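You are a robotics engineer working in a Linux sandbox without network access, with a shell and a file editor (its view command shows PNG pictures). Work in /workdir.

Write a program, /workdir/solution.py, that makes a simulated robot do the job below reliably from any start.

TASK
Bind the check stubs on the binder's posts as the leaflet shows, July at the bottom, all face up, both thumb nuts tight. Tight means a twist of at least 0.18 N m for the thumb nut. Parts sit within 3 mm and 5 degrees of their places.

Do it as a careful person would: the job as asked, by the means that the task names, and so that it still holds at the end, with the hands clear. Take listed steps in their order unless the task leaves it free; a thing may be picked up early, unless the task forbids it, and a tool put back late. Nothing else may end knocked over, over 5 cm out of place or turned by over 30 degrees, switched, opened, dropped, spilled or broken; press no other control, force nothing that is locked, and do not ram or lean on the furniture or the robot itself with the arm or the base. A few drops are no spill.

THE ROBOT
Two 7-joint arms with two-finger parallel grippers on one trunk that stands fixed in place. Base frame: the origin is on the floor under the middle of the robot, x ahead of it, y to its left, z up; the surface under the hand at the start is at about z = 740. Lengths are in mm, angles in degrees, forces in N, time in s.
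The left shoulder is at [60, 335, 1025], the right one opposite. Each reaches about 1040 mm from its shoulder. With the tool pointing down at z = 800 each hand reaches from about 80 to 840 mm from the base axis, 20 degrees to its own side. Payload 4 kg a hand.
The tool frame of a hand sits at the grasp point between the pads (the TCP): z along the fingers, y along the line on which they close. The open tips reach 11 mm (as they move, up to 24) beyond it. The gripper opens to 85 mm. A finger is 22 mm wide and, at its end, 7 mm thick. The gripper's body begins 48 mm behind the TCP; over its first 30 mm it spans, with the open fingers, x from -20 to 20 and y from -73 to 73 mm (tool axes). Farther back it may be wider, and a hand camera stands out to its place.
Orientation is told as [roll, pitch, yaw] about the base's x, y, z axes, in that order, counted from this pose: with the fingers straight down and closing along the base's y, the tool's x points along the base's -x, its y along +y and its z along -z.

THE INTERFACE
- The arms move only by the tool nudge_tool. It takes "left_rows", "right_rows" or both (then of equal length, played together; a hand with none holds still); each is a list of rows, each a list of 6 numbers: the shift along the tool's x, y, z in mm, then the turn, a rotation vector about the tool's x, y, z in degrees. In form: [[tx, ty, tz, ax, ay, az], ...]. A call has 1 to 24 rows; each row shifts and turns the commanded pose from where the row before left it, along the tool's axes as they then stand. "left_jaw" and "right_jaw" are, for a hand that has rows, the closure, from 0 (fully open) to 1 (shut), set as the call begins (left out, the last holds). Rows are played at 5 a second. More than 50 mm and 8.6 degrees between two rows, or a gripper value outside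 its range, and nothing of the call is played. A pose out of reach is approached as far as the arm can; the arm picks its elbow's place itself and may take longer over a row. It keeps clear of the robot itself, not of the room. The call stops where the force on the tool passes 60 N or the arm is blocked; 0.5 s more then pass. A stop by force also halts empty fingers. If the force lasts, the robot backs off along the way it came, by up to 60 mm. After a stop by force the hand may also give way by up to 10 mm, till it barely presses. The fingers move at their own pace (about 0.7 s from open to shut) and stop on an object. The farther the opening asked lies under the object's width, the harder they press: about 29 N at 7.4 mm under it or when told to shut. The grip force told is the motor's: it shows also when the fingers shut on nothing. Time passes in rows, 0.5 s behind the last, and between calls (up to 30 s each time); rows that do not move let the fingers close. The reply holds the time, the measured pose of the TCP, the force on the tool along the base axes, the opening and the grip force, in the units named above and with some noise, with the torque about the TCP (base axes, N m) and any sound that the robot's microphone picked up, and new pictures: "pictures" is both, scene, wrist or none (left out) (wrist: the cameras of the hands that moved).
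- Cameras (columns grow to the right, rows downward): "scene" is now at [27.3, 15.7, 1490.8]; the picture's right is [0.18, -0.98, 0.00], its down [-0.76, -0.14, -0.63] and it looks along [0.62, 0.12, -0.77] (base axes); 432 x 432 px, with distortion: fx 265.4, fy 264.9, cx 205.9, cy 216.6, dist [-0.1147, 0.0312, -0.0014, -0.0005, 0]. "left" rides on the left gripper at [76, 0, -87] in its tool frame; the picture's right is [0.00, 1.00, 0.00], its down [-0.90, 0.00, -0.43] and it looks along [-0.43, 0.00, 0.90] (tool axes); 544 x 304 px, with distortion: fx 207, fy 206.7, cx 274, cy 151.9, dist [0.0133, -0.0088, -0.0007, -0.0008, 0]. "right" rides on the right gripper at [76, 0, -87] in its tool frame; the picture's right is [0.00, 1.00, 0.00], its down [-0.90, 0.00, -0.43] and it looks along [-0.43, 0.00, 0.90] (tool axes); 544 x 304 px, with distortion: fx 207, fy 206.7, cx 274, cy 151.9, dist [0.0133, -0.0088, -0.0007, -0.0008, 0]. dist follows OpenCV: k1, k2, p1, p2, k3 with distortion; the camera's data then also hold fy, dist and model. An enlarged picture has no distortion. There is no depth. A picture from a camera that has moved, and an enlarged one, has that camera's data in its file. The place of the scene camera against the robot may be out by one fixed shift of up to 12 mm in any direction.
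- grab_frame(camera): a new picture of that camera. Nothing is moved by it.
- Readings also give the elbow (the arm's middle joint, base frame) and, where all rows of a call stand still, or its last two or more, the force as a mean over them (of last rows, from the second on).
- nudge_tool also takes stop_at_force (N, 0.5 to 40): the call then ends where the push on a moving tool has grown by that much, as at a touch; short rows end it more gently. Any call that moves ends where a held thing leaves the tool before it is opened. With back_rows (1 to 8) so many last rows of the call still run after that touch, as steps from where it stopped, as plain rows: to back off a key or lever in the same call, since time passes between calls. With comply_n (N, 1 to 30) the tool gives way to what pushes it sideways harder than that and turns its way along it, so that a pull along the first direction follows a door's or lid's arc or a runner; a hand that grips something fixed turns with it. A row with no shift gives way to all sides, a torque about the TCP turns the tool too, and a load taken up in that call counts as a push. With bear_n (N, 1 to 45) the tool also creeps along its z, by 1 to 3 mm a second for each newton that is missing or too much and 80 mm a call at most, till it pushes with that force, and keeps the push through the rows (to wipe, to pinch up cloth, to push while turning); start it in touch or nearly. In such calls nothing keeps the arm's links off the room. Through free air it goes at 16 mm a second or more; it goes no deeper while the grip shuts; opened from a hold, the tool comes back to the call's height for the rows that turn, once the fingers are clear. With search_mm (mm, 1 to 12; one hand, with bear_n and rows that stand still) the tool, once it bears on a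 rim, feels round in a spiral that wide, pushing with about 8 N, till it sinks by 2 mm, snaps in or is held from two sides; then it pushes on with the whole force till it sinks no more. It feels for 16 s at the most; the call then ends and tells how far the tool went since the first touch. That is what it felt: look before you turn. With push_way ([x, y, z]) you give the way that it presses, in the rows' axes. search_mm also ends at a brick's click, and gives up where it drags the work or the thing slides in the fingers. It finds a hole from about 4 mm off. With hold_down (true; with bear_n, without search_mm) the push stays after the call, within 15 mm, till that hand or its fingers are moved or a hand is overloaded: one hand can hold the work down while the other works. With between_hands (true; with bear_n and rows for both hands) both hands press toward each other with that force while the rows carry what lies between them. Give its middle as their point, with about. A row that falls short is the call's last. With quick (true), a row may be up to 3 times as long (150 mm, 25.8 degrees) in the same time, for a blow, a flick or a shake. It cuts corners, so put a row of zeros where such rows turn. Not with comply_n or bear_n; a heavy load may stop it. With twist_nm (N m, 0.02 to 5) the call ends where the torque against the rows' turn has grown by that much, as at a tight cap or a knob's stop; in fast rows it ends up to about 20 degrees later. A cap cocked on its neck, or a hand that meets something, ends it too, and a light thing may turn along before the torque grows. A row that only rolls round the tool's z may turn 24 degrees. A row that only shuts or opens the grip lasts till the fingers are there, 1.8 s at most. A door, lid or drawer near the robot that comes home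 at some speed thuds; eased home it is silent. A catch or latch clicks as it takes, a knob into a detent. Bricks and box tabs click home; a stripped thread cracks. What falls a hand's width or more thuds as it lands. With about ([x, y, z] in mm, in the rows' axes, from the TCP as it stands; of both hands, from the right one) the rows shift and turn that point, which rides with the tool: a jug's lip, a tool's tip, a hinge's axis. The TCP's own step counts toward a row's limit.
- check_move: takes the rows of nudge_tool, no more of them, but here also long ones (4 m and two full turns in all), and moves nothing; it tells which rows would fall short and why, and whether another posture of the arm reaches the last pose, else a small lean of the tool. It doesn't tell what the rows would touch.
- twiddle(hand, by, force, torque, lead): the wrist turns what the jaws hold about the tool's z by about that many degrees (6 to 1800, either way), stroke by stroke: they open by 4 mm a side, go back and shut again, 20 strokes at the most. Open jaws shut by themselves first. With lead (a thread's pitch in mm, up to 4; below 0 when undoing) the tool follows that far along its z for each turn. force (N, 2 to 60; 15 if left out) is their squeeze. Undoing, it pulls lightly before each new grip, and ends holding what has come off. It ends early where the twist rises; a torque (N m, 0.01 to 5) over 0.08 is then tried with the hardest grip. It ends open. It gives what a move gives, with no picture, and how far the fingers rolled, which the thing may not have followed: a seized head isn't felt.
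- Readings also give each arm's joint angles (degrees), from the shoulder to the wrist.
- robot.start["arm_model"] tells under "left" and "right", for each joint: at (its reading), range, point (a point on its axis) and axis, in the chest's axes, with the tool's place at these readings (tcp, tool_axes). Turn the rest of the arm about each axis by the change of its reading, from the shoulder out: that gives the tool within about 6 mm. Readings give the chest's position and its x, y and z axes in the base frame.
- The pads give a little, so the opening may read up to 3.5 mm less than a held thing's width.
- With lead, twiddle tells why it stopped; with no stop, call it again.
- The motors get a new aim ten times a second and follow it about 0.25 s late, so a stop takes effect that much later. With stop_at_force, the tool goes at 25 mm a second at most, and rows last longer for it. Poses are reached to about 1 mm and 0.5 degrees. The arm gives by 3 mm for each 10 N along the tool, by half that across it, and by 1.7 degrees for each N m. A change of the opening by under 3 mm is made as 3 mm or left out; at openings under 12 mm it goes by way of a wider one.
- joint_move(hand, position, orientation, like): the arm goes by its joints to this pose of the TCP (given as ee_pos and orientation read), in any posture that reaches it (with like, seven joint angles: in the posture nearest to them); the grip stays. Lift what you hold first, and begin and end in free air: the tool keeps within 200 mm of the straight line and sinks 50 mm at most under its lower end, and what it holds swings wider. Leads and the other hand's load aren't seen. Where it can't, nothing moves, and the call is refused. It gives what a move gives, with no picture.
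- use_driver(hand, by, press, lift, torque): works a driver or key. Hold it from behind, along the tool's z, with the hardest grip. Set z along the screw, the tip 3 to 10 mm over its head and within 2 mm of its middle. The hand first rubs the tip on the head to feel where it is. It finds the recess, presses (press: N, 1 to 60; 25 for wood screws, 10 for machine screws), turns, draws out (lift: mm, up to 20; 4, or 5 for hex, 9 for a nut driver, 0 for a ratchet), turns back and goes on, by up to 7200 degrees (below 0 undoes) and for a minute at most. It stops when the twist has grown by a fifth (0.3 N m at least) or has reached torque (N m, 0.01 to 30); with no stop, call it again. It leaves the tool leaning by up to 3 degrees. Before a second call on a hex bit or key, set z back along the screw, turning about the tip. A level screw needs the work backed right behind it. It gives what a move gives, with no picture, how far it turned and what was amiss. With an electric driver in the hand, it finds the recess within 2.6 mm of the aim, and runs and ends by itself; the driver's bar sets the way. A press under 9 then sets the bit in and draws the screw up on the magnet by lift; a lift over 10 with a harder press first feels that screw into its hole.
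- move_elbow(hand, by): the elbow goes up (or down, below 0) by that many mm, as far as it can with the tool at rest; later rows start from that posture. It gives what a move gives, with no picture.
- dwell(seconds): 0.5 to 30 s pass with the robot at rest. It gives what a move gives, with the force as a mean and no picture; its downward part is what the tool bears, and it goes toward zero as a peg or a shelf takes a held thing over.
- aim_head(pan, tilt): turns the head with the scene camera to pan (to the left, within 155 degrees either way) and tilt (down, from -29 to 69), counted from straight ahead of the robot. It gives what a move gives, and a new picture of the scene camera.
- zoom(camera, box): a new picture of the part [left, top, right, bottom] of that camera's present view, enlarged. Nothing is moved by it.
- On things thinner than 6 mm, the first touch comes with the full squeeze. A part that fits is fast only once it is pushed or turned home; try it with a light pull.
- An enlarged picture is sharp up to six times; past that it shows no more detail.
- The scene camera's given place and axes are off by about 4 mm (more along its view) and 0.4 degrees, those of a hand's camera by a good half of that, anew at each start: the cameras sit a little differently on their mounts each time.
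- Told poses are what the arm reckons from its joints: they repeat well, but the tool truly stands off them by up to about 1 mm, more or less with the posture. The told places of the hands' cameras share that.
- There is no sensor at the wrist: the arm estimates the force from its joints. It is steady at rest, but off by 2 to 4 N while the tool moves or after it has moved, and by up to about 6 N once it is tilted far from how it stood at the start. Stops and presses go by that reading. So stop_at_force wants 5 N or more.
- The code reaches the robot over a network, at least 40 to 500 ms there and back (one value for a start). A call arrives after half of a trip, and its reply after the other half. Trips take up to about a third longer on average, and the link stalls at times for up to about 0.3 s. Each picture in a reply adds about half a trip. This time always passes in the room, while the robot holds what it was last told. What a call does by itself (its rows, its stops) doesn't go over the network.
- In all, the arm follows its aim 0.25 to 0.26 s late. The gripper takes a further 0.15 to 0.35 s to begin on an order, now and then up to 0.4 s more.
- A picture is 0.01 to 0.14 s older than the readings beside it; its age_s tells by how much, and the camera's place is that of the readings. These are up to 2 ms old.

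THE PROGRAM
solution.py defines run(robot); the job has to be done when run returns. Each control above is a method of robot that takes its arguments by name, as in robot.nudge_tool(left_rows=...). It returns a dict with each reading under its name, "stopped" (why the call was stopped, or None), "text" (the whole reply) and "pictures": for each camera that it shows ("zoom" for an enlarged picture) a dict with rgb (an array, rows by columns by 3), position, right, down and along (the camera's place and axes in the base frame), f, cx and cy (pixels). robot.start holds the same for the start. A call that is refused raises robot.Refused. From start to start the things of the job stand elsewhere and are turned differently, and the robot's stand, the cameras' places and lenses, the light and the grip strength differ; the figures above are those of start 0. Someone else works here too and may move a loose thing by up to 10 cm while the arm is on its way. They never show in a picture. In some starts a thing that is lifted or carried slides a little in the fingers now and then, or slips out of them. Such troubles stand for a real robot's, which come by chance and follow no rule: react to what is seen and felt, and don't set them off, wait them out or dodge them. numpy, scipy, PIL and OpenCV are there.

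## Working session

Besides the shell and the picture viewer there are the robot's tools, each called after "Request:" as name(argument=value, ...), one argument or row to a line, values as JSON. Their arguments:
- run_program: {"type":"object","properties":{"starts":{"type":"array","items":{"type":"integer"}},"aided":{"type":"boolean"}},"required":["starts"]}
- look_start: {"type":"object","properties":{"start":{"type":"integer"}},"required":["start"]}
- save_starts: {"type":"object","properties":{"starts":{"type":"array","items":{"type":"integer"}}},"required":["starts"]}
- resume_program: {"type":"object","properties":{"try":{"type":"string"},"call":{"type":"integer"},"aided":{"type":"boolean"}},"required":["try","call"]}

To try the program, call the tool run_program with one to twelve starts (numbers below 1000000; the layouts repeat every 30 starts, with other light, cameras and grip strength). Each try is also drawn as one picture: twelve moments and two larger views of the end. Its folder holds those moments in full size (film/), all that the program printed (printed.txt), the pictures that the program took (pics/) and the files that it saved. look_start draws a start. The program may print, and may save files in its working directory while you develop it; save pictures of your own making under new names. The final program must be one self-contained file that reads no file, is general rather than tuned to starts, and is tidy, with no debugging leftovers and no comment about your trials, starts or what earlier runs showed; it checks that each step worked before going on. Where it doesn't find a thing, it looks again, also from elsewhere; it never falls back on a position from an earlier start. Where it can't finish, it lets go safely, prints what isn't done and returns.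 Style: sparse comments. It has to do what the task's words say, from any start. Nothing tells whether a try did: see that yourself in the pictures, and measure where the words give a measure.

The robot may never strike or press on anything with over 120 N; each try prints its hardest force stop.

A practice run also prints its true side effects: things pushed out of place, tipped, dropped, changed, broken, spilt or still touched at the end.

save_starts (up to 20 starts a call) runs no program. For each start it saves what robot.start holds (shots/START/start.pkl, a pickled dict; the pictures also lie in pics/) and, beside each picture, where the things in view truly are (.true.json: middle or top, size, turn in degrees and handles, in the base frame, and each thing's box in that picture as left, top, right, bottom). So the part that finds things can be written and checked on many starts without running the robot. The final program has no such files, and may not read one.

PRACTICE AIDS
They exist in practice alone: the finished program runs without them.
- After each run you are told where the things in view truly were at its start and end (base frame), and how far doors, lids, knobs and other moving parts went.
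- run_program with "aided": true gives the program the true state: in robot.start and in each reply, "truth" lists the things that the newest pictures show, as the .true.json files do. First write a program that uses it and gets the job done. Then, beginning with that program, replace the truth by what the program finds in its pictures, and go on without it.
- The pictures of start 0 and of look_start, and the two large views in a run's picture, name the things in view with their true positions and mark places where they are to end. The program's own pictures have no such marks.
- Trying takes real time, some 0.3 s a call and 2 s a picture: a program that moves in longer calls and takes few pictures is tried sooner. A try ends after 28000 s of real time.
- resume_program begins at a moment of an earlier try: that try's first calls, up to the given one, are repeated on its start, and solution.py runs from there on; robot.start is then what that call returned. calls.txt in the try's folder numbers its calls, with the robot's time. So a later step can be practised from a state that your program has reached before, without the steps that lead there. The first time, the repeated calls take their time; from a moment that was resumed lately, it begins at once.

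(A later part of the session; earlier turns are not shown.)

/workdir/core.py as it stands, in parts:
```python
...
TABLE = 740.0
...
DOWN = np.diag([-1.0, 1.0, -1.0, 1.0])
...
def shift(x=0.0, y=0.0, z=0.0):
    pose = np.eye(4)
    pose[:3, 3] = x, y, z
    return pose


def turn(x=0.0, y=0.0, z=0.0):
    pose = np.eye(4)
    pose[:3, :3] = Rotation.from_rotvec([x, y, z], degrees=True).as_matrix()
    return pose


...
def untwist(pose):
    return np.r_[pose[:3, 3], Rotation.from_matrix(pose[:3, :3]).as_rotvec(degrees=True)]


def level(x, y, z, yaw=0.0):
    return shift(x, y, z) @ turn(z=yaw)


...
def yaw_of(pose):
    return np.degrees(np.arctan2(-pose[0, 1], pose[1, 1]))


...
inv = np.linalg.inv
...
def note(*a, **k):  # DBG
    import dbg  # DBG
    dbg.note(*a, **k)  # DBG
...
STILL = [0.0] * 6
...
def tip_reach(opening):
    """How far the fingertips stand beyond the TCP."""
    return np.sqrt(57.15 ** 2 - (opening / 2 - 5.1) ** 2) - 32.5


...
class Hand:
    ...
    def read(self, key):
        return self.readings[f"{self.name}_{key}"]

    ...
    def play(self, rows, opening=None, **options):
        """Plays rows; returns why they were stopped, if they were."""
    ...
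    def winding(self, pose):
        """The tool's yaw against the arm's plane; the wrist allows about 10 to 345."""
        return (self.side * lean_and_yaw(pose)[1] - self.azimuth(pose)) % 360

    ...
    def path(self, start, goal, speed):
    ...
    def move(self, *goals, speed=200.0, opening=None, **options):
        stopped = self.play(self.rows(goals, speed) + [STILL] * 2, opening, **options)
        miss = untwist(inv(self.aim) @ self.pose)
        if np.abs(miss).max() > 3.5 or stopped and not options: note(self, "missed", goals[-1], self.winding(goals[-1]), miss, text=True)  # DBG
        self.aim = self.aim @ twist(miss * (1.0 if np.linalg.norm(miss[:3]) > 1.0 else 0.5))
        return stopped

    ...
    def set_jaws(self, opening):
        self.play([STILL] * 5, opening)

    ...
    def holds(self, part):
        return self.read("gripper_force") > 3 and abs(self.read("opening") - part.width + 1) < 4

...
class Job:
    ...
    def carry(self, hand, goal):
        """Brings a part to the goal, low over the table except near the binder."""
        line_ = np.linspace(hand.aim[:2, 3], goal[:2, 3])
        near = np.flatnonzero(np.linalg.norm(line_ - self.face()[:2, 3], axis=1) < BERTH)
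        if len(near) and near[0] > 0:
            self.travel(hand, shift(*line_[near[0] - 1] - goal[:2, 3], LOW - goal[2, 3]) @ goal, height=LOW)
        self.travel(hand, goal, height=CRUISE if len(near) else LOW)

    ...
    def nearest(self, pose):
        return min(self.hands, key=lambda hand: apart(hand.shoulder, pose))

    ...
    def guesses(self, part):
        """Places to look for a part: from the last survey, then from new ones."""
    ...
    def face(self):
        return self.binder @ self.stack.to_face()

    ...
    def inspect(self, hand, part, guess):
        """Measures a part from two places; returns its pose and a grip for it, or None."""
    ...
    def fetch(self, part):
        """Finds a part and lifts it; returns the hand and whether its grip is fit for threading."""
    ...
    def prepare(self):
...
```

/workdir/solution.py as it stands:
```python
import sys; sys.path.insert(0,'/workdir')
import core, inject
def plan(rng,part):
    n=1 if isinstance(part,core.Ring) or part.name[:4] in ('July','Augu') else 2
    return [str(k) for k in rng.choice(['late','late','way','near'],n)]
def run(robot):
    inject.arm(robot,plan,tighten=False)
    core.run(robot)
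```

```bash
cd /workdir && cat > exp1.py <<'E'
import sys; sys.path.insert(0,'/workdir')
import core, numpy as np
from core import *
def attempt(j,part,name,sink=0.7,pitch=0,roll=0,comply=0,bear=0):
    for guess in j.guesses(part):
        hand=j.nearest(guess); r=j.inspect(hand,part,guess)
        if r: break
    pose,tool=r
    pose=level(*pose[:2,3],TABLE+2,yaw_of(pose)); j.spots[part]=[pose]
    foot=level(*pose[:3,3],yaw_of(tool))@shift(z=-2+11*abs(np.sin(np.radians(pitch))))@DOWN@turn(y=pitch)@turn(x=roll)
    tool=foot@shift(z=-tip_reach(54))
    longer=tip_reach(54)-tip_reach(part.gape)
    hand.move(shift(z=8)@tool,speed=60); m0=np.array(hand.read('moment')); f0=hand.read('force')[2]
    hand.move(shift(z=-7)@tool,speed=12,stop_at_force=6)
    short=hand.pose[2,3]+longer-tool[2,3]
    mx=lambda: float((np.array(hand.read('moment'))-m0)@tool[:3,0])
    rl=lambda: float(untwist(inv(tool)@hand.pose)[3])
    a=(short,hand.read('force')[2]-f0,mx(),rl())
    if comply:
        hand.play([STILL]*10,bear_n=bear,comply_n=comply); hand.aim=hand.pose; b=(hand.read('force')[2]-f0,mx(),rl())
        hand.move(shift(z=longer)@hand.aim,speed=25)
    elif bear:
        hand.play([STILL]*6,bear_n=bear); b=(hand.read('force')[2]-f0,mx(),rl())
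    else:
        hand.move(shift(z=short-sink)@tool,speed=25); b=(hand.read('force')[2]-f0,mx(),rl())
    if bear and not comply: hand.play([STILL]*6,part.squeeze,bear_n=bear); hand.aim=hand.pose
    else: hand.set_jaws(part.squeeze)
    c=(hand.read('opening'),hand.read('gripper_force'),hand.read('force')[2]-f0,mx(),rl()); h=hand.holds(part)
    low=hand.pose
    hand.move(shift(z=10)@low,speed=40); h2=hand.holds(part)
    if h2: hand.move(shift(z=1.5)@low,speed=20)
    hand.set_jaws(part.gape); hand.move(shift(z=40)@low)
    core.note(j,'EXP',name,int(h),int(h2),a,b,c)
V=dict(base={},s3=dict(sink=3),s6=dict(sink=6),bear6=dict(bear=6),bear14=dict(bear=14),comply=dict(bear=10,comply=2),p15=dict(pitch=15,sink=3),rp=dict(roll=1),rm=dict(roll=-1),p15l=dict(pitch=15))
def run(robot):
    j=Job(robot); j.prepare(); part=j.sheets[3]
    for dx,yaw in ((-150,0),(-150,70)):
        hand,_=j.fetch(part)
        place=level(max(345,j.face()[0,3]+dx),j.face()[1,3],TABLE+2,yaw)
        tools=[place@turn(z=s)@inv(hand.hold) for s in (0,180)]; t=min(tools,key=lambda t:abs(hand.winding(t)-175))
        j.carry(hand,shift(z=30)@t); hand.move(t,speed=20,stop_at_force=6); hand.set_jaws(part.gape); j.spots[part]=[place]
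        for k,v in V.items(): attempt(j,part,k,**v)
        break
E
cp exp1.py solution.py
```

```text
(no output)
```

Request:
run_program(
  starts=[17,8,5,3,11],
  aided=true,
)

```text
start 17: the program ran to its end; ended at 270 s after 172 calls; force stops 0; side effects: none; picture: runs/036_start17/film.png
truly, at the start (base frame, mm): binder back middle [502.0, 54.0, 790.0], turned 46.0 degrees; july stub bundle middle [500.0, -296.0, 757.0], turned -93.0 degrees; august stub bundle middle [428.0, 400.0, 757.0], turned -90.0 degrees; september stub bundle middle [422.0, -134.0, 757.0], turned -97.0 degrees; third quarter divider middle [520.0, 240.0, 753.0], turned -87.0 degrees; october stub bundle middle [520.0, 400.0, 757.0], turned -89.0 degrees; november stub bundle middle [408.0, -287.0, 757.0], turned -96.0 degrees; december stub bundle middle [428.0, 246.0, 757.0], turned -93.0 degrees; fourth quarter divider middle [513.0, -148.0, 753.0], turned -93.0 degrees; binder cover middle [612.0, 400.0, 754.0], turned -90.0 degrees; post washer middle [636.0, 237.0, 747.0], turned 31.0 degrees; post washer middle [691.0, 265.0, 743.0], turned 55.0 degrees; thumb nut middle [644.0, -140.0, 751.0], turned 44.0 degrees; thumb nut middle [580.0, -206.0, 751.0], turned 21.0 degrees; right stub tray middle [506.0, -222.0, 746.0], turned -95.0 degrees; left stub tray middle [520.0, 320.0, 746.0], turned -90.0 degrees
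truly, at the end (base frame, mm): binder back middle [502.0, 54.0, 790.0], turned 46.0 degrees; july stub bundle middle [500.0, -296.0, 757.0], turned -93.0 degrees; august stub bundle middle [428.0, 400.0, 757.0], turned -90.0 degrees; september stub bundle middle [422.0, -134.0, 757.0], turned -97.0 degrees; third quarter divider middle [361.0, 55.0, 741.0], turned -1.0 degrees; october stub bundle middle [520.0, 400.0, 757.0], turned -89.0 degrees; november stub bundle middle [408.0, -287.0, 757.0], turned -96.0 degrees; december stub bundle middle [428.0, 246.0, 757.0], turned -93.0 degrees; fourth quarter divider middle [513.0, -148.0, 753.0], turned -93.0 degrees; binder cover middle [612.0, 400.0, 754.0], turned -90.0 degrees; post washer middle [636.0, 237.0, 747.0], turned 31.0 degrees; post washer middle [691.0, 265.0, 743.0], turned 55.0 degrees; thumb nut middle [644.0, -140.0, 751.0], turned 44.0 degrees; thumb nut middle [580.0, -206.0, 751.0], turned 21.0 degrees; left stub tray middle [520.0, 320.0, 746.0], turned -90.0 degrees; right stub tray middle [506.0, -222.0, 746.0], turned -95.0 degrees

start 8: the program ran to its end; ended at 313 s after 190 calls; force stops 0; side effects: none; picture: runs/036_start8/film.png
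truly, at the start (base frame, mm): binder back middle [522.0, -64.0, 790.0], turned -81.0 degrees; july stub bundle middle [498.0, -409.0, 757.0], turned -90.0 degrees; august stub bundle middle [418.0, 286.0, 757.0], turned -92.0 degrees; september stub bundle middle [411.0, -252.0, 757.0], turned -94.0 degrees; third quarter divider middle [504.0, 122.0, 753.0], turned -89.0 degrees; october stub bundle middle [510.0, 282.0, 757.0], turned -91.0 degrees; november stub bundle middle [406.0, -406.0, 757.0], turned -93.0 degrees; december stub bundle middle [412.0, 132.0, 757.0], turned -95.0 degrees; fourth quarter divider middle [503.0, -261.0, 753.0], turned -90.0 degrees; binder cover middle [602.0, 279.0, 754.0], turned -92.0 degrees; post washer middle [741.0, 210.0, 743.0], turned 85.0 degrees; post washer middle [699.0, 228.0, 743.0], turned -65.0 degrees; thumb nut middle [601.0, -214.0, 751.0], turned -36.0 degrees; thumb nut middle [555.0, -416.0, 751.0], turned 88.0 degrees; right stub tray middle [500.0, -335.0, 746.0], turned -92.0 degrees; left stub tray middle [507.0, 202.0, 746.0], turned -92.0 degrees
truly, at the end (base frame, mm): binder back middle [522.0, -64.0, 790.0], turned -81.0 degrees; july stub bundle middle [498.0, -409.0, 757.0], turned -90.0 degrees; august stub bundle middle [418.0, 286.0, 757.0], turned -92.0 degrees; september stub bundle middle [411.0, -252.0, 757.0], turned -94.0 degrees; third quarter divider middle [392.0, -121.0, 741.0], turned 1.0 degrees; october stub bundle middle [510.0, 282.0, 757.0], turned -91.0 degrees; november stub bundle middle [406.0, -406.0, 757.0], turned -93.0 degrees; december stub bundle middle [412.0, 132.0, 757.0], turned -95.0 degrees; fourth quarter divider middle [503.0, -261.0, 753.0],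 turned -90.0 degrees; binder cover middle [602.0, 279.0, 754.0], turned -92.0 degrees; post washer middle [741.0, 210.0, 743.0], turned 85.0 degrees; post washer middle [699.0, 228.0, 743.0], turned -65.0 degrees; thumb nut middle [601.0, -214.0, 751.0], turned -36.0 degrees; thumb nut middle [555.0, -416.0, 751.0], turned 88.0 degrees; right stub tray middle [500.0, -335.0, 746.0], turned -92.0 degrees; left stub tray middle [507.0, 202.0, 746.0], turned -92.0 degrees

start 5: the program ran to its end; ended at 294 s after 171 calls; force stops 0; side effects: none; picture: runs/036_start5/film.png
truly, at the start (base frame, mm): binder back middle [523.0, 31.0, 790.0], turned -21.0 degrees; july stub bundle middle [464.0, -334.0, 757.0], turned -89.0 degrees; august stub bundle middle [378.0, 350.0, 757.0], turned -90.0 degrees; september stub bundle middle [376.0, -178.0, 757.0], turned -93.0 degrees; third quarter divider middle [470.0, 190.0, 753.0], turned -87.0 degrees; october stub bundle middle [470.0, 350.0, 757.0], turned -89.0 degrees; november stub bundle middle [372.0, -332.0, 757.0], turned -92.0 degrees; december stub bundle middle [378.0, 196.0, 757.0], turned -93.0 degrees; fourth quarter divider middle [468.0, -186.0, 753.0], turned -89.0 degrees; binder cover middle [562.0, 350.0, 754.0], turned -90.0 degrees; post washer middle [546.0, 196.0, 747.0], turned 90.0 degrees; post washer middle [653.0, 250.0, 743.0], turned 40.0 degrees; thumb nut middle [579.0, -175.0, 751.0], turned -57.0 degrees; thumb nut middle [578.0, -359.0, 751.0], turned -125.0 degrees; right stub tray middle [466.0, -260.0, 746.0], turned -91.0 degrees; left stub tray middle [470.0, 270.0, 746.0], turned -90.0 degrees
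truly, at the end (base frame, mm): binder back middle [523.0, 31.0, 790.0], turned -21.0 degrees; july stub bundle middle [464.0, -334.0, 757.0], turned -89.0 degrees; august stub bundle middle [378.0, 350.0, 757.0], turned -90.0 degrees; september stub bundle middle [376.0, -178.0, 757.0], turned -93.0 degrees; third quarter divider middle [378.0, 31.0, 741.0], turned 0.0 degrees; october stub bundle middle [470.0, 350.0, 757.0], turned -89.0 degrees; november stub bundle middle [372.0, -332.0, 757.0], turned -92.0 degrees; december stub bundle middle [378.0, 196.0, 757.0], turned -93.0 degrees; fourth quarter divider middle [468.0, -186.0, 753.0], turned -89.0 degrees; binder cover middle [562.0, 350.0, 754.0], turned -90.0 degrees; post washer middle [546.0, 196.0, 747.0], turned 90.0 degrees; post washer middle [653.0, 250.0, 743.0], turned 40.0 degrees; thumb nut middle [579.0, -175.0, 751.0], turned -57.0 degrees; thumb nut middle [578.0, -359.0, 751.0], turned -125.0 degrees; left stub tray middle [470.0, 270.0, 746.0], turned -90.0 degrees; right stub tray middle [466.0, -260.0, 746.0], turned -91.0 degrees

start 3: the program ran to its end; ended at 282 s after 172 calls; force stops 0; side effects: none; picture: runs/036_start3/film.png
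truly, at the start (base frame, mm): binder back middle [550.0, 42.0, 790.0], turned -162.0 degrees; july stub bundle middle [565.0, -318.0, 757.0], turned -94.0 degrees; august stub bundle middle [486.0, 392.0, 757.0], turned -89.0 degrees; september stub bundle middle [489.0, -155.0, 757.0], turned -98.0 degrees; third quarter divider middle [580.0, 234.0, 753.0], turned -86.0 degrees; october stub bundle middle [578.0, 394.0, 757.0], turned -88.0 degrees; november stub bundle middle [474.0, -309.0, 757.0], turned -97.0 degrees; december stub bundle middle [488.0, 238.0, 757.0], turned -92.0 degrees; fourth quarter divider middle [580.0, -171.0, 753.0], turned -94.0 degrees; binder cover middle [670.0, 395.0, 754.0], turned -89.0 degrees; post washer middle [713.0, 388.0, 747.0], turned -172.0 degrees; post washer middle [666.0, 182.0, 747.0], turned 2.0 degrees; thumb nut middle [679.0, -170.0, 751.0], turned -78.0 degrees; thumb nut middle [636.0, -372.0, 751.0], turned -121.0 degrees; right stub tray middle [573.0, -244.0, 746.0], turned -96.0 degrees; left stub tray middle [579.0, 314.0, 746.0], turned -89.0 degrees
truly, at the end (base frame, mm): binder back middle [550.0, 42.0, 790.0], turned -162.0 degrees; july stub bundle middle [565.0, -318.0, 757.0], turned -94.0 degrees; august stub bundle middle [486.0, 392.0, 757.0], turned -89.0 degrees; september stub bundle middle [489.0, -155.0, 757.0], turned -98.0 degrees; third quarter divider middle [392.0, 40.0, 741.0], turned 180.0 degrees; october stub bundle middle [578.0, 394.0, 757.0], turned -88.0 degrees; november stub bundle middle [474.0, -309.0, 757.0], turned -97.0 degrees; december stub bundle middle [488.0, 238.0, 757.0], turned -92.0 degrees; fourth quarter divider middle [580.0, -171.0, 753.0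], turned -94.0 degrees; binder cover middle [670.0, 395.0, 754.0], turned -89.0 degrees; post washer middle [666.0, 182.0, 747.0], turned 2.0 degrees; thumb nut middle [679.0, -170.0, 751.0], turned -78.0 degrees; thumb nut middle [636.0, -372.0, 751.0], turned -121.0 degrees; left stub tray middle [579.0, 314.0, 746.0], turned -89.0 degrees; right stub tray middle [573.0, -244.0, 746.0], turned -96.0 degrees

start 11: the program ran to its end; ended at 281 s after 185 calls; force stops 0; side effects: none; picture: runs/036_start11/film.png
truly, at the start (base frame, mm): binder back middle [549.0, 59.0, 790.0], turned -96.0 degrees; july stub bundle middle [566.0, -326.0, 757.0], turned -93.0 degrees; august stub bundle middle [470.0, 387.0, 757.0], turned -89.0 degrees; september stub bundle middle [489.0, -164.0, 757.0], turned -97.0 degrees; third quarter divider middle [564.0, 228.0, 753.0], turned -86.0 degrees; october stub bundle middle [562.0, 388.0, 757.0], turned -88.0 degrees; november stub bundle middle [475.0, -318.0, 757.0], turned -96.0 degrees; december stub bundle middle [472.0, 233.0, 757.0], turned -92.0 degrees; fourth quarter divider middle [581.0, -179.0, 753.0], turned -93.0 degrees; binder cover middle [654.0, 389.0, 754.0], turned -89.0 degrees; post washer middle [691.0, 243.0, 747.0], turned 95.0 degrees; post washer middle [780.0, 324.0, 743.0], turned -145.0 degrees; thumb nut middle [714.0, -166.0, 751.0], turned -50.0 degrees; thumb nut middle [643.0, -244.0, 751.0], turned -124.0 degrees; right stub tray middle [574.0, -253.0, 746.0], turned -95.0 degrees; left stub tray middle [563.0, 308.0, 746.0], turned -89.0 degrees
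truly, at the end (base frame, mm): binder back middle [549.0, 59.0, 790.0], turned -96.0 degrees; july stub bundle middle [566.0, -326.0, 757.0], turned -93.0 degrees; august stub bundle middle [470.0, 387.0, 757.0], turned -89.0 degrees; september stub bundle middle [489.0, -164.0, 757.0], turned -97.0 degrees; third quarter divider middle [407.0, 68.0, 741.0], turned -2.0 degrees; october stub bundle middle [562.0, 388.0, 757.0], turned -88.0 degrees; november stub bundle middle [475.0, -318.0, 757.0], turned -96.0 degrees; december stub bundle middle [472.0, 233.0, 757.0], turned -92.0 degrees; fourth quarter divider middle [581.0, -179.0, 753.0], turned -93.0 degrees; binder cover middle [654.0, 389.0, 754.0], turned -89.0 degrees; post washer middle [691.0, 243.0, 747.0], turned 95.0 degrees; post washer middle [780.0, 324.0, 743.0], turned -145.0 degrees; thumb nut middle [714.0, -166.0, 751.0], turned -50.0 degrees; thumb nut middle [643.0, -244.0, 751.0], turned -124.0 degrees; left stub tray middle [563.0, 308.0, 746.0], turned -89.0 degrees; right stub tray middle [574.0, -253.0, 746.0], turned -95.0 degrees
```

```bash
cd /workdir && grep -h EXP runs/036_*/log.txt | cut -d' ' -f2- | sed 's/^ *[0-9.]* *EXP//' | sort -s -k1,1 | cut -c1-120
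```

```text
 base 0 0 [-0.65 4.00 -0.09 0.10] [2.10 -0.14 0.00] [49.9 0.00 -2.10 -0.17 0.10] 
 base 0 0 [-0.55 0.40 0.23 0.10] [-1.20 0.16 0.10] [50.3 1.80 4.10 0.18 -0.00] 
 base 0 0 [-0.05 -0.70 -0.05 0.00] [-1.60 -0.12 0.00] [50.4 1.70 4.20 -0.08 0.00] 
 base 0 0 [0.15 1.80 -0.06 -0.00] [0.40 0.08 0.00] [50.5 1.80 5.80 0.13 0.00] 
 base 0 0 [0.25 1.00 0.11 -0.20] [-1.00 -0.06 0.30] [50.8 1.20 4.60 0.12 0.20] 
 bear14 0 0 [-0.55 0.40 0.19 -0.00] [11.9 -0.14 0.00] [47.4 2.40 11.9 0.03 -0.10] 
 bear14 0 0 [-0.65 0.70 0.08 0.00] [13.5 0.26 0.20] [47.7 2.70 12.6 0.18 -0.20] 
 bear14 0 0 [-0.05 3.40 -0.11 -0.10] [14.3 -0.06 0.00] [50.4 0.00 0.10 -0.06 0.00] 
 bear14 0 0 [0.25 -0.30 0.08 0.10] [12.1 0.20 0.00] [47.1 3.50 14.9 0.18 -0.20] 
 bear14 0 0 [-0.05 -0.10 -0.07 0.00] [12.7 -0.14 -0.00] [48.8 4.10 12.2 -0.26 0.20] 
 bear6 0 0 [-0.45 2.00 0.01 0.10] [5.70 -0.05 0.10] [49.6 2.70 4.90 -0.14 -0.00] 
 bear6 0 0 [-0.55 1.50 -0.11 0.20] [5.60 -0.07 0.20] [47.7 2.20 6.10 0.23 0.00] 
 bear6 0 0 [0.15 3.20 0.17 0.20] [6.40 0.20 0.10] [48.1 1.30 6.50 -0.04 -0.10] 
 bear6 0 0 [-0.05 0.20 -0.05 -0.00] [4.20 -0.04 -0.00] [49.8 2.60 3.50 -0.05 -0.00] 
 bear6 0 0 [0.05 2.50 -0.06 0.00] [6.70 -0.10 0.00] [46.9 2.90 5.00 -0.45 0.00] 
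 comply 0 0 [-0.45 0.20 -0.19 0.00] [8.20 -0.15 0.00] [48.0 5.70 15.3 -0.12 0.00] 
 comply 0 0 [-0.75 -0.60 -0.01 0.10] [9.90 0.07 0.10] [48.5 5.20 14.5 -0.27 0.30] 
 comply 0 0 [-0.05 0.80 0.00 0.10] [8.30 0.13 -0.00] [48.8 3.70 10.1 -0.13 0.00] 
 comply 0 0 [0.15 0.10 0.14 -0.00] [8.00 0.17 0.00] [50.2 0.10 -0.70 0.24 0.10] 
 comply 0 0 [-0.15 0.60 0.23 -0.10] [9.00 0.04 0.20] [48.5 6.00 13.6 -0.08 0.00] 
 p15 1 1 [-0.51 1.90 0.34 0.11] [1.20 0.32 0.11] [54.1 17.9 8.60 0.30 -0.01] 
 p15 1 1 [-0.71 3.50 -0.17 0.12] [3.30 -0.15 0.09] [54.0 20.4 10.2 -0.11 0.09] 
 p15 1 1 [-0.11 1.20 0.02 0.03] [1.00 -0.02 0.03] [54.1 18.1 7.00 -0.15 -0.07] 
 p15 1 1 [0.09 2.80 0.01 -0.11] [2.50 -0.02 -0.21] [54.0 17.2 8.50 0.15 -0.01] 
 p15 1 1 [0.19 1.90 -0.19 0.02] [1.90 -0.19 0.02] [54.1 19.0 7.60 -0.30 -0.01] 
 p15l 1 1 [-0.21 0.20 -0.06 0.05] [-1.50 0.03 0.05] [54.1 18.6 1.40 -0.16 0.05] 
 p15l 1 1 [-0.71 0.70 -0.10 0.10] [-1.40 -0.08 -0.13] [54.0 16.3 2.40 -0.16 0.07] 
 p15l 1 1 [-0.11 1.30 -0.09 -0.06] [0.00 -0.02 -0.06] [54.1 17.1 0.70 0.02 0.01] 
 p15l 1 1 [0.09 2.50 -0.03 -0.06] [1.40 0.19 0.07] [54.0 18.4 4.20 0.12 0.07] 
 p15l 1 1 [-0.01 0.40 -0.17 0.09] [-2.40 -0.14 0.09] [54.1 18.8 0.30 0.07 -0.03] 
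 rm 0 0 [0.05 1.10 -0.08 0.10] [-0.60 -0.19 0.00] [49.9 1.00 3.60 0.18 0.20] 
 rm 0 0 [-0.35 0.90 -0.12 0.10] [-0.30 -0.12 0.00] [50.0 0.60 6.50 0.23 0.20] 
 rm 0 0 [0.45 1.20 0.15 -0.10] [0.00 0.19 -0.10] [49.9 1.50 4.70 0.38 0.10] 
 rm 0 0 [0.45 1.30 0.22 0.20] [-0.10 -0.01 -0.00] [50.2 1.30 4.90 0.03 0.30] 
 rm 0 0 [0.75 1.00 -0.01 0.00] [-1.10 -0.00 -0.00] [50.5 1.70 4.00 0.14 0.40] 
 rp 0 0 [0.05 3.20 -0.01 -0.00] [0.50 0.11 0.10] [49.9 1.60 5.80 -0.17 -0.40] 
 rp 0 0 [-0.65 -0.20 -0.08 -0.50] [-3.20 -0.15 -0.00] [50.0 2.30 4.50 -0.27 -0.50] 
 rp 0 0 [0.35 0.80 -0.19 -0.60] [-1.00 -0.40 -0.00] [49.9 1.40 4.90 -0.47 -0.50] 
 rp 0 0 [0.35 0.30 -0.09 -0.60] [-1.70 -0.12 -0.10] [51.3 1.30 3.40 -0.07 -0.10] 
 rp 0 0 [0.35 0.40 0.09 -0.10] [-1.40 0.07 0.10] [50.5 1.80 4.60 -0.28 -0.20] 
 s3 0 0 [-0.45 0.30 0.35 -0.00] [2.20 0.34 0.00] [47.4 4.70 9.50 0.41 -0.00] 
 s3 1 0 [-0.65 4.40 0.37 -0.10] [4.00 0.46 -0.20] [51.1 3.40 15.0 0.69 0.00] 
 s3 0 0 [0.05 2.50 -0.02 0.00] [1.80 -0.17 0.00] [47.6 2.70 11.9 0.06 -0.00] 
 s3 0 0 [0.15 1.50 0.00 0.30] [3.10 0.13 -0.10] [47.5 4.90 12.1 0.11 0.00] 
 s3 0 0 [-0.05 2.20 -0.04 -0.10] [2.00 -0.05 -0.10] [46.9 3.40 13.4 -0.02 0.30] 
 s6 1 0 [-0.55 -0.70 0.16 0.00] [5.60 0.24 0.00] [49.6 8.00 14.5 0.03 -0.00] 
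 s6 0 0 [-0.85 3.60 0.16 0.10] [10.0 0.18 0.20] [50.3 2.30 11.0 -0.12 0.00] 
 s6 1 0 [-0.35 0.00 0.15 -0.00] [5.80 0.19 0.00] [49.7 11.3 14.5 0.50 0.40] 
 s6 1 0 [0.15 1.60 -0.06 -0.00] [7.50 0.04 -0.10] [50.2 3.80 17.1 0.28 0.20] 
 s6 0 0 [0.05 0.50 -0.15 -0.00] [5.60 -0.22 0.10] [47.9 6.10 15.4 -0.30 -0.00] 
```

```bash
cd /workdir; for s in 9 28; do grep -B14 "RESULT ok third" runs/035_start$s/log.txt | tail -15 | grep -E "seated|RESULT|TROUBLE|PRINT|sight|tip" | cut -c1-170; echo; done; cat > t37.py <<'E'
import glob,re,numpy as np
rows=[]
for f in sorted(glob.glob('runs/03[1-5]_*/log.txt')):
    name=None; prev=''
    for l in open(f):
        m=re.match(r'\s*([\d.]+) far (\w+)',l)
        if m: name=m[2]
        m=re.match(r'\s*([\d.]+) seated \[(.*?)\] (\S+) \[(.*?)\] (\S+) (\S+) v(\d+)',l)
        if m: rows.append((f[5:].split('/')[0],int(m[7]),name,prev,float(m[3]),float(m[5]),float(m[6]),[float(x) for x in m[2].split()]))
        k=l.split()[1]
        if k in('low','TROUBLE','press'): prev=k
import pickle; pickle.dump(rows,open('seated.pkl','wb'))
for n in ('July','August','September','third','October','November','December','fourth','cover','washer','thumb'):
    for p in ('low','TROUBLE'):
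        r=[x for x in rows if x[2]==n and x[3]==p]
        if r: print(n,p,len(r),'q',np.round(np.percentile([x[4] for x in r],[0,10,50,90,100]),2),'own-below',np.round(np.percentile([x[5]-x[6] for x in r],[0,10,50,90,100]),2))
E
python t37.py
```

```text
1061.7 seated [0.79 0.59 0.08 0.00 0.00 0.18] 0.98 [78.6 131.7 78.1] 0.28 0.91 v139
1061.7 RESULT ok Septem near 327 s 6 troubles 
1103.6 PRINT Trying again: injected 
1103.6 TROUBLE   TRUE [405.0 48.0 745.0 139.0 9]
1108.9 seated [0.04 0.45 1.43 0.00 0.00 0.20] 0.78 [63.9 104.9 61.8] 0.54 0.33 v142
1108.9 RESULT ok third  near 17 s 0 troubles 

 709.9 PRINT Trying again: injected 
 709.9 TROUBLE   TRUE [577.0 54.0 747.0 74.0 5]
 720.7 seated [1.13 1.38 2.94 0.00 0.00 0.17] 0.89 [60.0 104.5 65.3] 0.51 0.25 v084
 723.3 tip [462.5 -25.4 840.0 75.7 0.00] 0.96 v085
 723.3 tip [482.6 51.9 840.0 75.7 0.00] 0.80 v086
 726.6 seated [0.47 0.14 2.84 0.00 0.00 0.10] 0.84 [59.0 101.8 64.7] 0.50 0.25 v087
 726.6 RESULT ok third  late 31 s 0 troubles 

July low 32 q [0.2  0.89 0.96 0.97 0.98] own-below [-0.19 -0.12 -0.06  0.13  0.18]
July TROUBLE 47 q [0.15 0.22 0.31 0.47 0.97] own-below [-0.08  0.    0.23  0.28  0.29]
August low 32 q [0.56 0.63 0.92 0.97 0.99] own-below [-0.93 -0.92 -0.91 -0.88 -0.84]
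August TROUBLE 34 q [0.46 0.52 0.77 0.83 0.87] own-below [-0.92  0.76  0.86  0.91  0.92]
September low 32 q [0.5  0.85 0.96 0.98 0.99] own-below [-0.98 -0.94 -0.82 -0.69 -0.62]
September TROUBLE 59 q [0.46 0.53 0.7  0.82 0.9 ] own-below [-0.74  0.74  0.89  0.9   0.9 ]
third low 23 q [0.61 0.76 0.87 0.92 0.98] own-below [-0.59 -0.57 -0.5  -0.44 -0.43]
third TROUBLE 129 q [0.55 0.78 0.91 0.98 0.99] own-below [0.21 0.29 0.32 0.37 0.43]
October low 25 q [0.87 0.92 0.98 0.99 1.  ] own-below [-1.12 -1.02 -0.96 -0.93 -0.91]
October TROUBLE 37 q [0.39 0.57 0.65 0.76 0.85] own-below [0.58 0.59 1.08 1.17 1.21]
November low 24 q [0.92 0.94 0.97 0.98 0.99] own-below [-1.72 -1.72 -1.65 -1.47 -1.41]
November TROUBLE 21 q [0.37 0.47 0.61 0.68 0.7 ] own-below [1.58 1.62 1.69 1.75 1.75]
December low 23 q [0.89 0.91 0.97 0.99 0.99] own-below [-0.66 -0.65 -0.63 -0.53 -0.45]
December TROUBLE 21 q [0.36 0.41 0.61 0.66 0.71] own-below [-0.63 -0.61  0.42  1.27  1.27]
fourth low 19 q [0.86 0.92 0.99 1.   1.  ] own-below [-0.44 -0.43 -0.41 -0.38 -0.33]
fourth TROUBLE 68 q [0.33 0.92 0.97 0.99 0.99] own-below [0.42 0.55 0.59 0.61 1.04]
cover low 20 q [0.7  0.97 0.99 0.99 1.  ] own-below [-0.7  -0.68 -0.62 -0.47 -0.42]
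cover TROUBLE 23 q [0.39 0.41 0.62 0.76 0.79] own-below [-0.71 -0.5   0.38  0.46  0.57]
washer low 38 q [0.69 0.99 1.   1.   1.  ] own-below [-0.99 -0.54 -0.37 -0.2  -0.17]
washer TROUBLE 32 q [0.29 0.32 0.42 0.63 0.67] own-below [-0.31  0.49  0.55  0.92  0.93]
thumb low 36 q [0.93 0.95 0.99 1.   1.  ] own-below [-1.15 -1.13 -1.06 -0.97 -0.64]
thumb TROUBLE 30 q [0.19 0.28 0.38 0.52 0.6 ] own-below [0.07 0.09 0.68 0.93 0.98]
```

```bash
cd /workdir && ls && wc -l src/*.py && cat build.py && cat ed.py
```

```text
__pycache__
build.py
clut.pkl
core.py
core_old.py
dbg.py
dev.py
e1.py
e2.py
e3.py
ed.py
exp1.py
exp2.py
exp3.py
exp4.py
exp5.py
exp6.py
exp7.py
exp8.py
final.py
inject.py
lg.py
lv.py
m.py
m1.py
mock.py
mont.py
nutdata.pkl
pics
rings_core.pkl
rings_core_old.pkl
rs.py
runs
seated.pkl
sh.py
shots
solution.py
solution_v4.py
src
src_v1
src_v2
src_v3
src_v4
start0
stub_inject.py
stub_plain.py
t1.py
t10.py
t11.py
t12.py
t13.py
t14.py
t15.py
t16.py
t17.py
t18.py
t19.py
t2.py
t20.py
t21.py
t22.py
t23.py
t24.py
t3.py
t30.py
t31.py
t32.py
t33.py
t34.py
t35.py
t36.py
t37.py
t4.py
t5.py
t6.py
t7.py
t8.py
t9.py
tr.py
viz.py
   85 src/10_geom.py
    3 src/15_dbg.py
  268 src/20_view.py
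  149 src/30_things.py
  290 src/35_survey.py
  156 src/40_hand.py
  828 src/50_job.py
 1779 total
import glob,sys,re
text=''.join(open(f).read() for f in sorted(glob.glob('/workdir/src/*.py'))).rstrip('\n')+'\n'
open('/workdir/core.py','w').write(text)
clean=''.join(l for l in text.splitlines(True) if not l.rstrip().endswith('# DBG'))
open('/workdir/final.py','w').write(clean)
def edit(p,*pairs):
    p='/workdir/src/'+p
    s=open(p).read()
    for a,b in pairs:
        if isinstance(a,tuple):
            i=s.index(a[0]); j=s.index(a[1],i) if a[1] else len(s); s=s[:i]+b+s[j:]
        else:
            assert a in s,(p,a); s=s.replace(a,b)
    open(p,'w').write(s)
```

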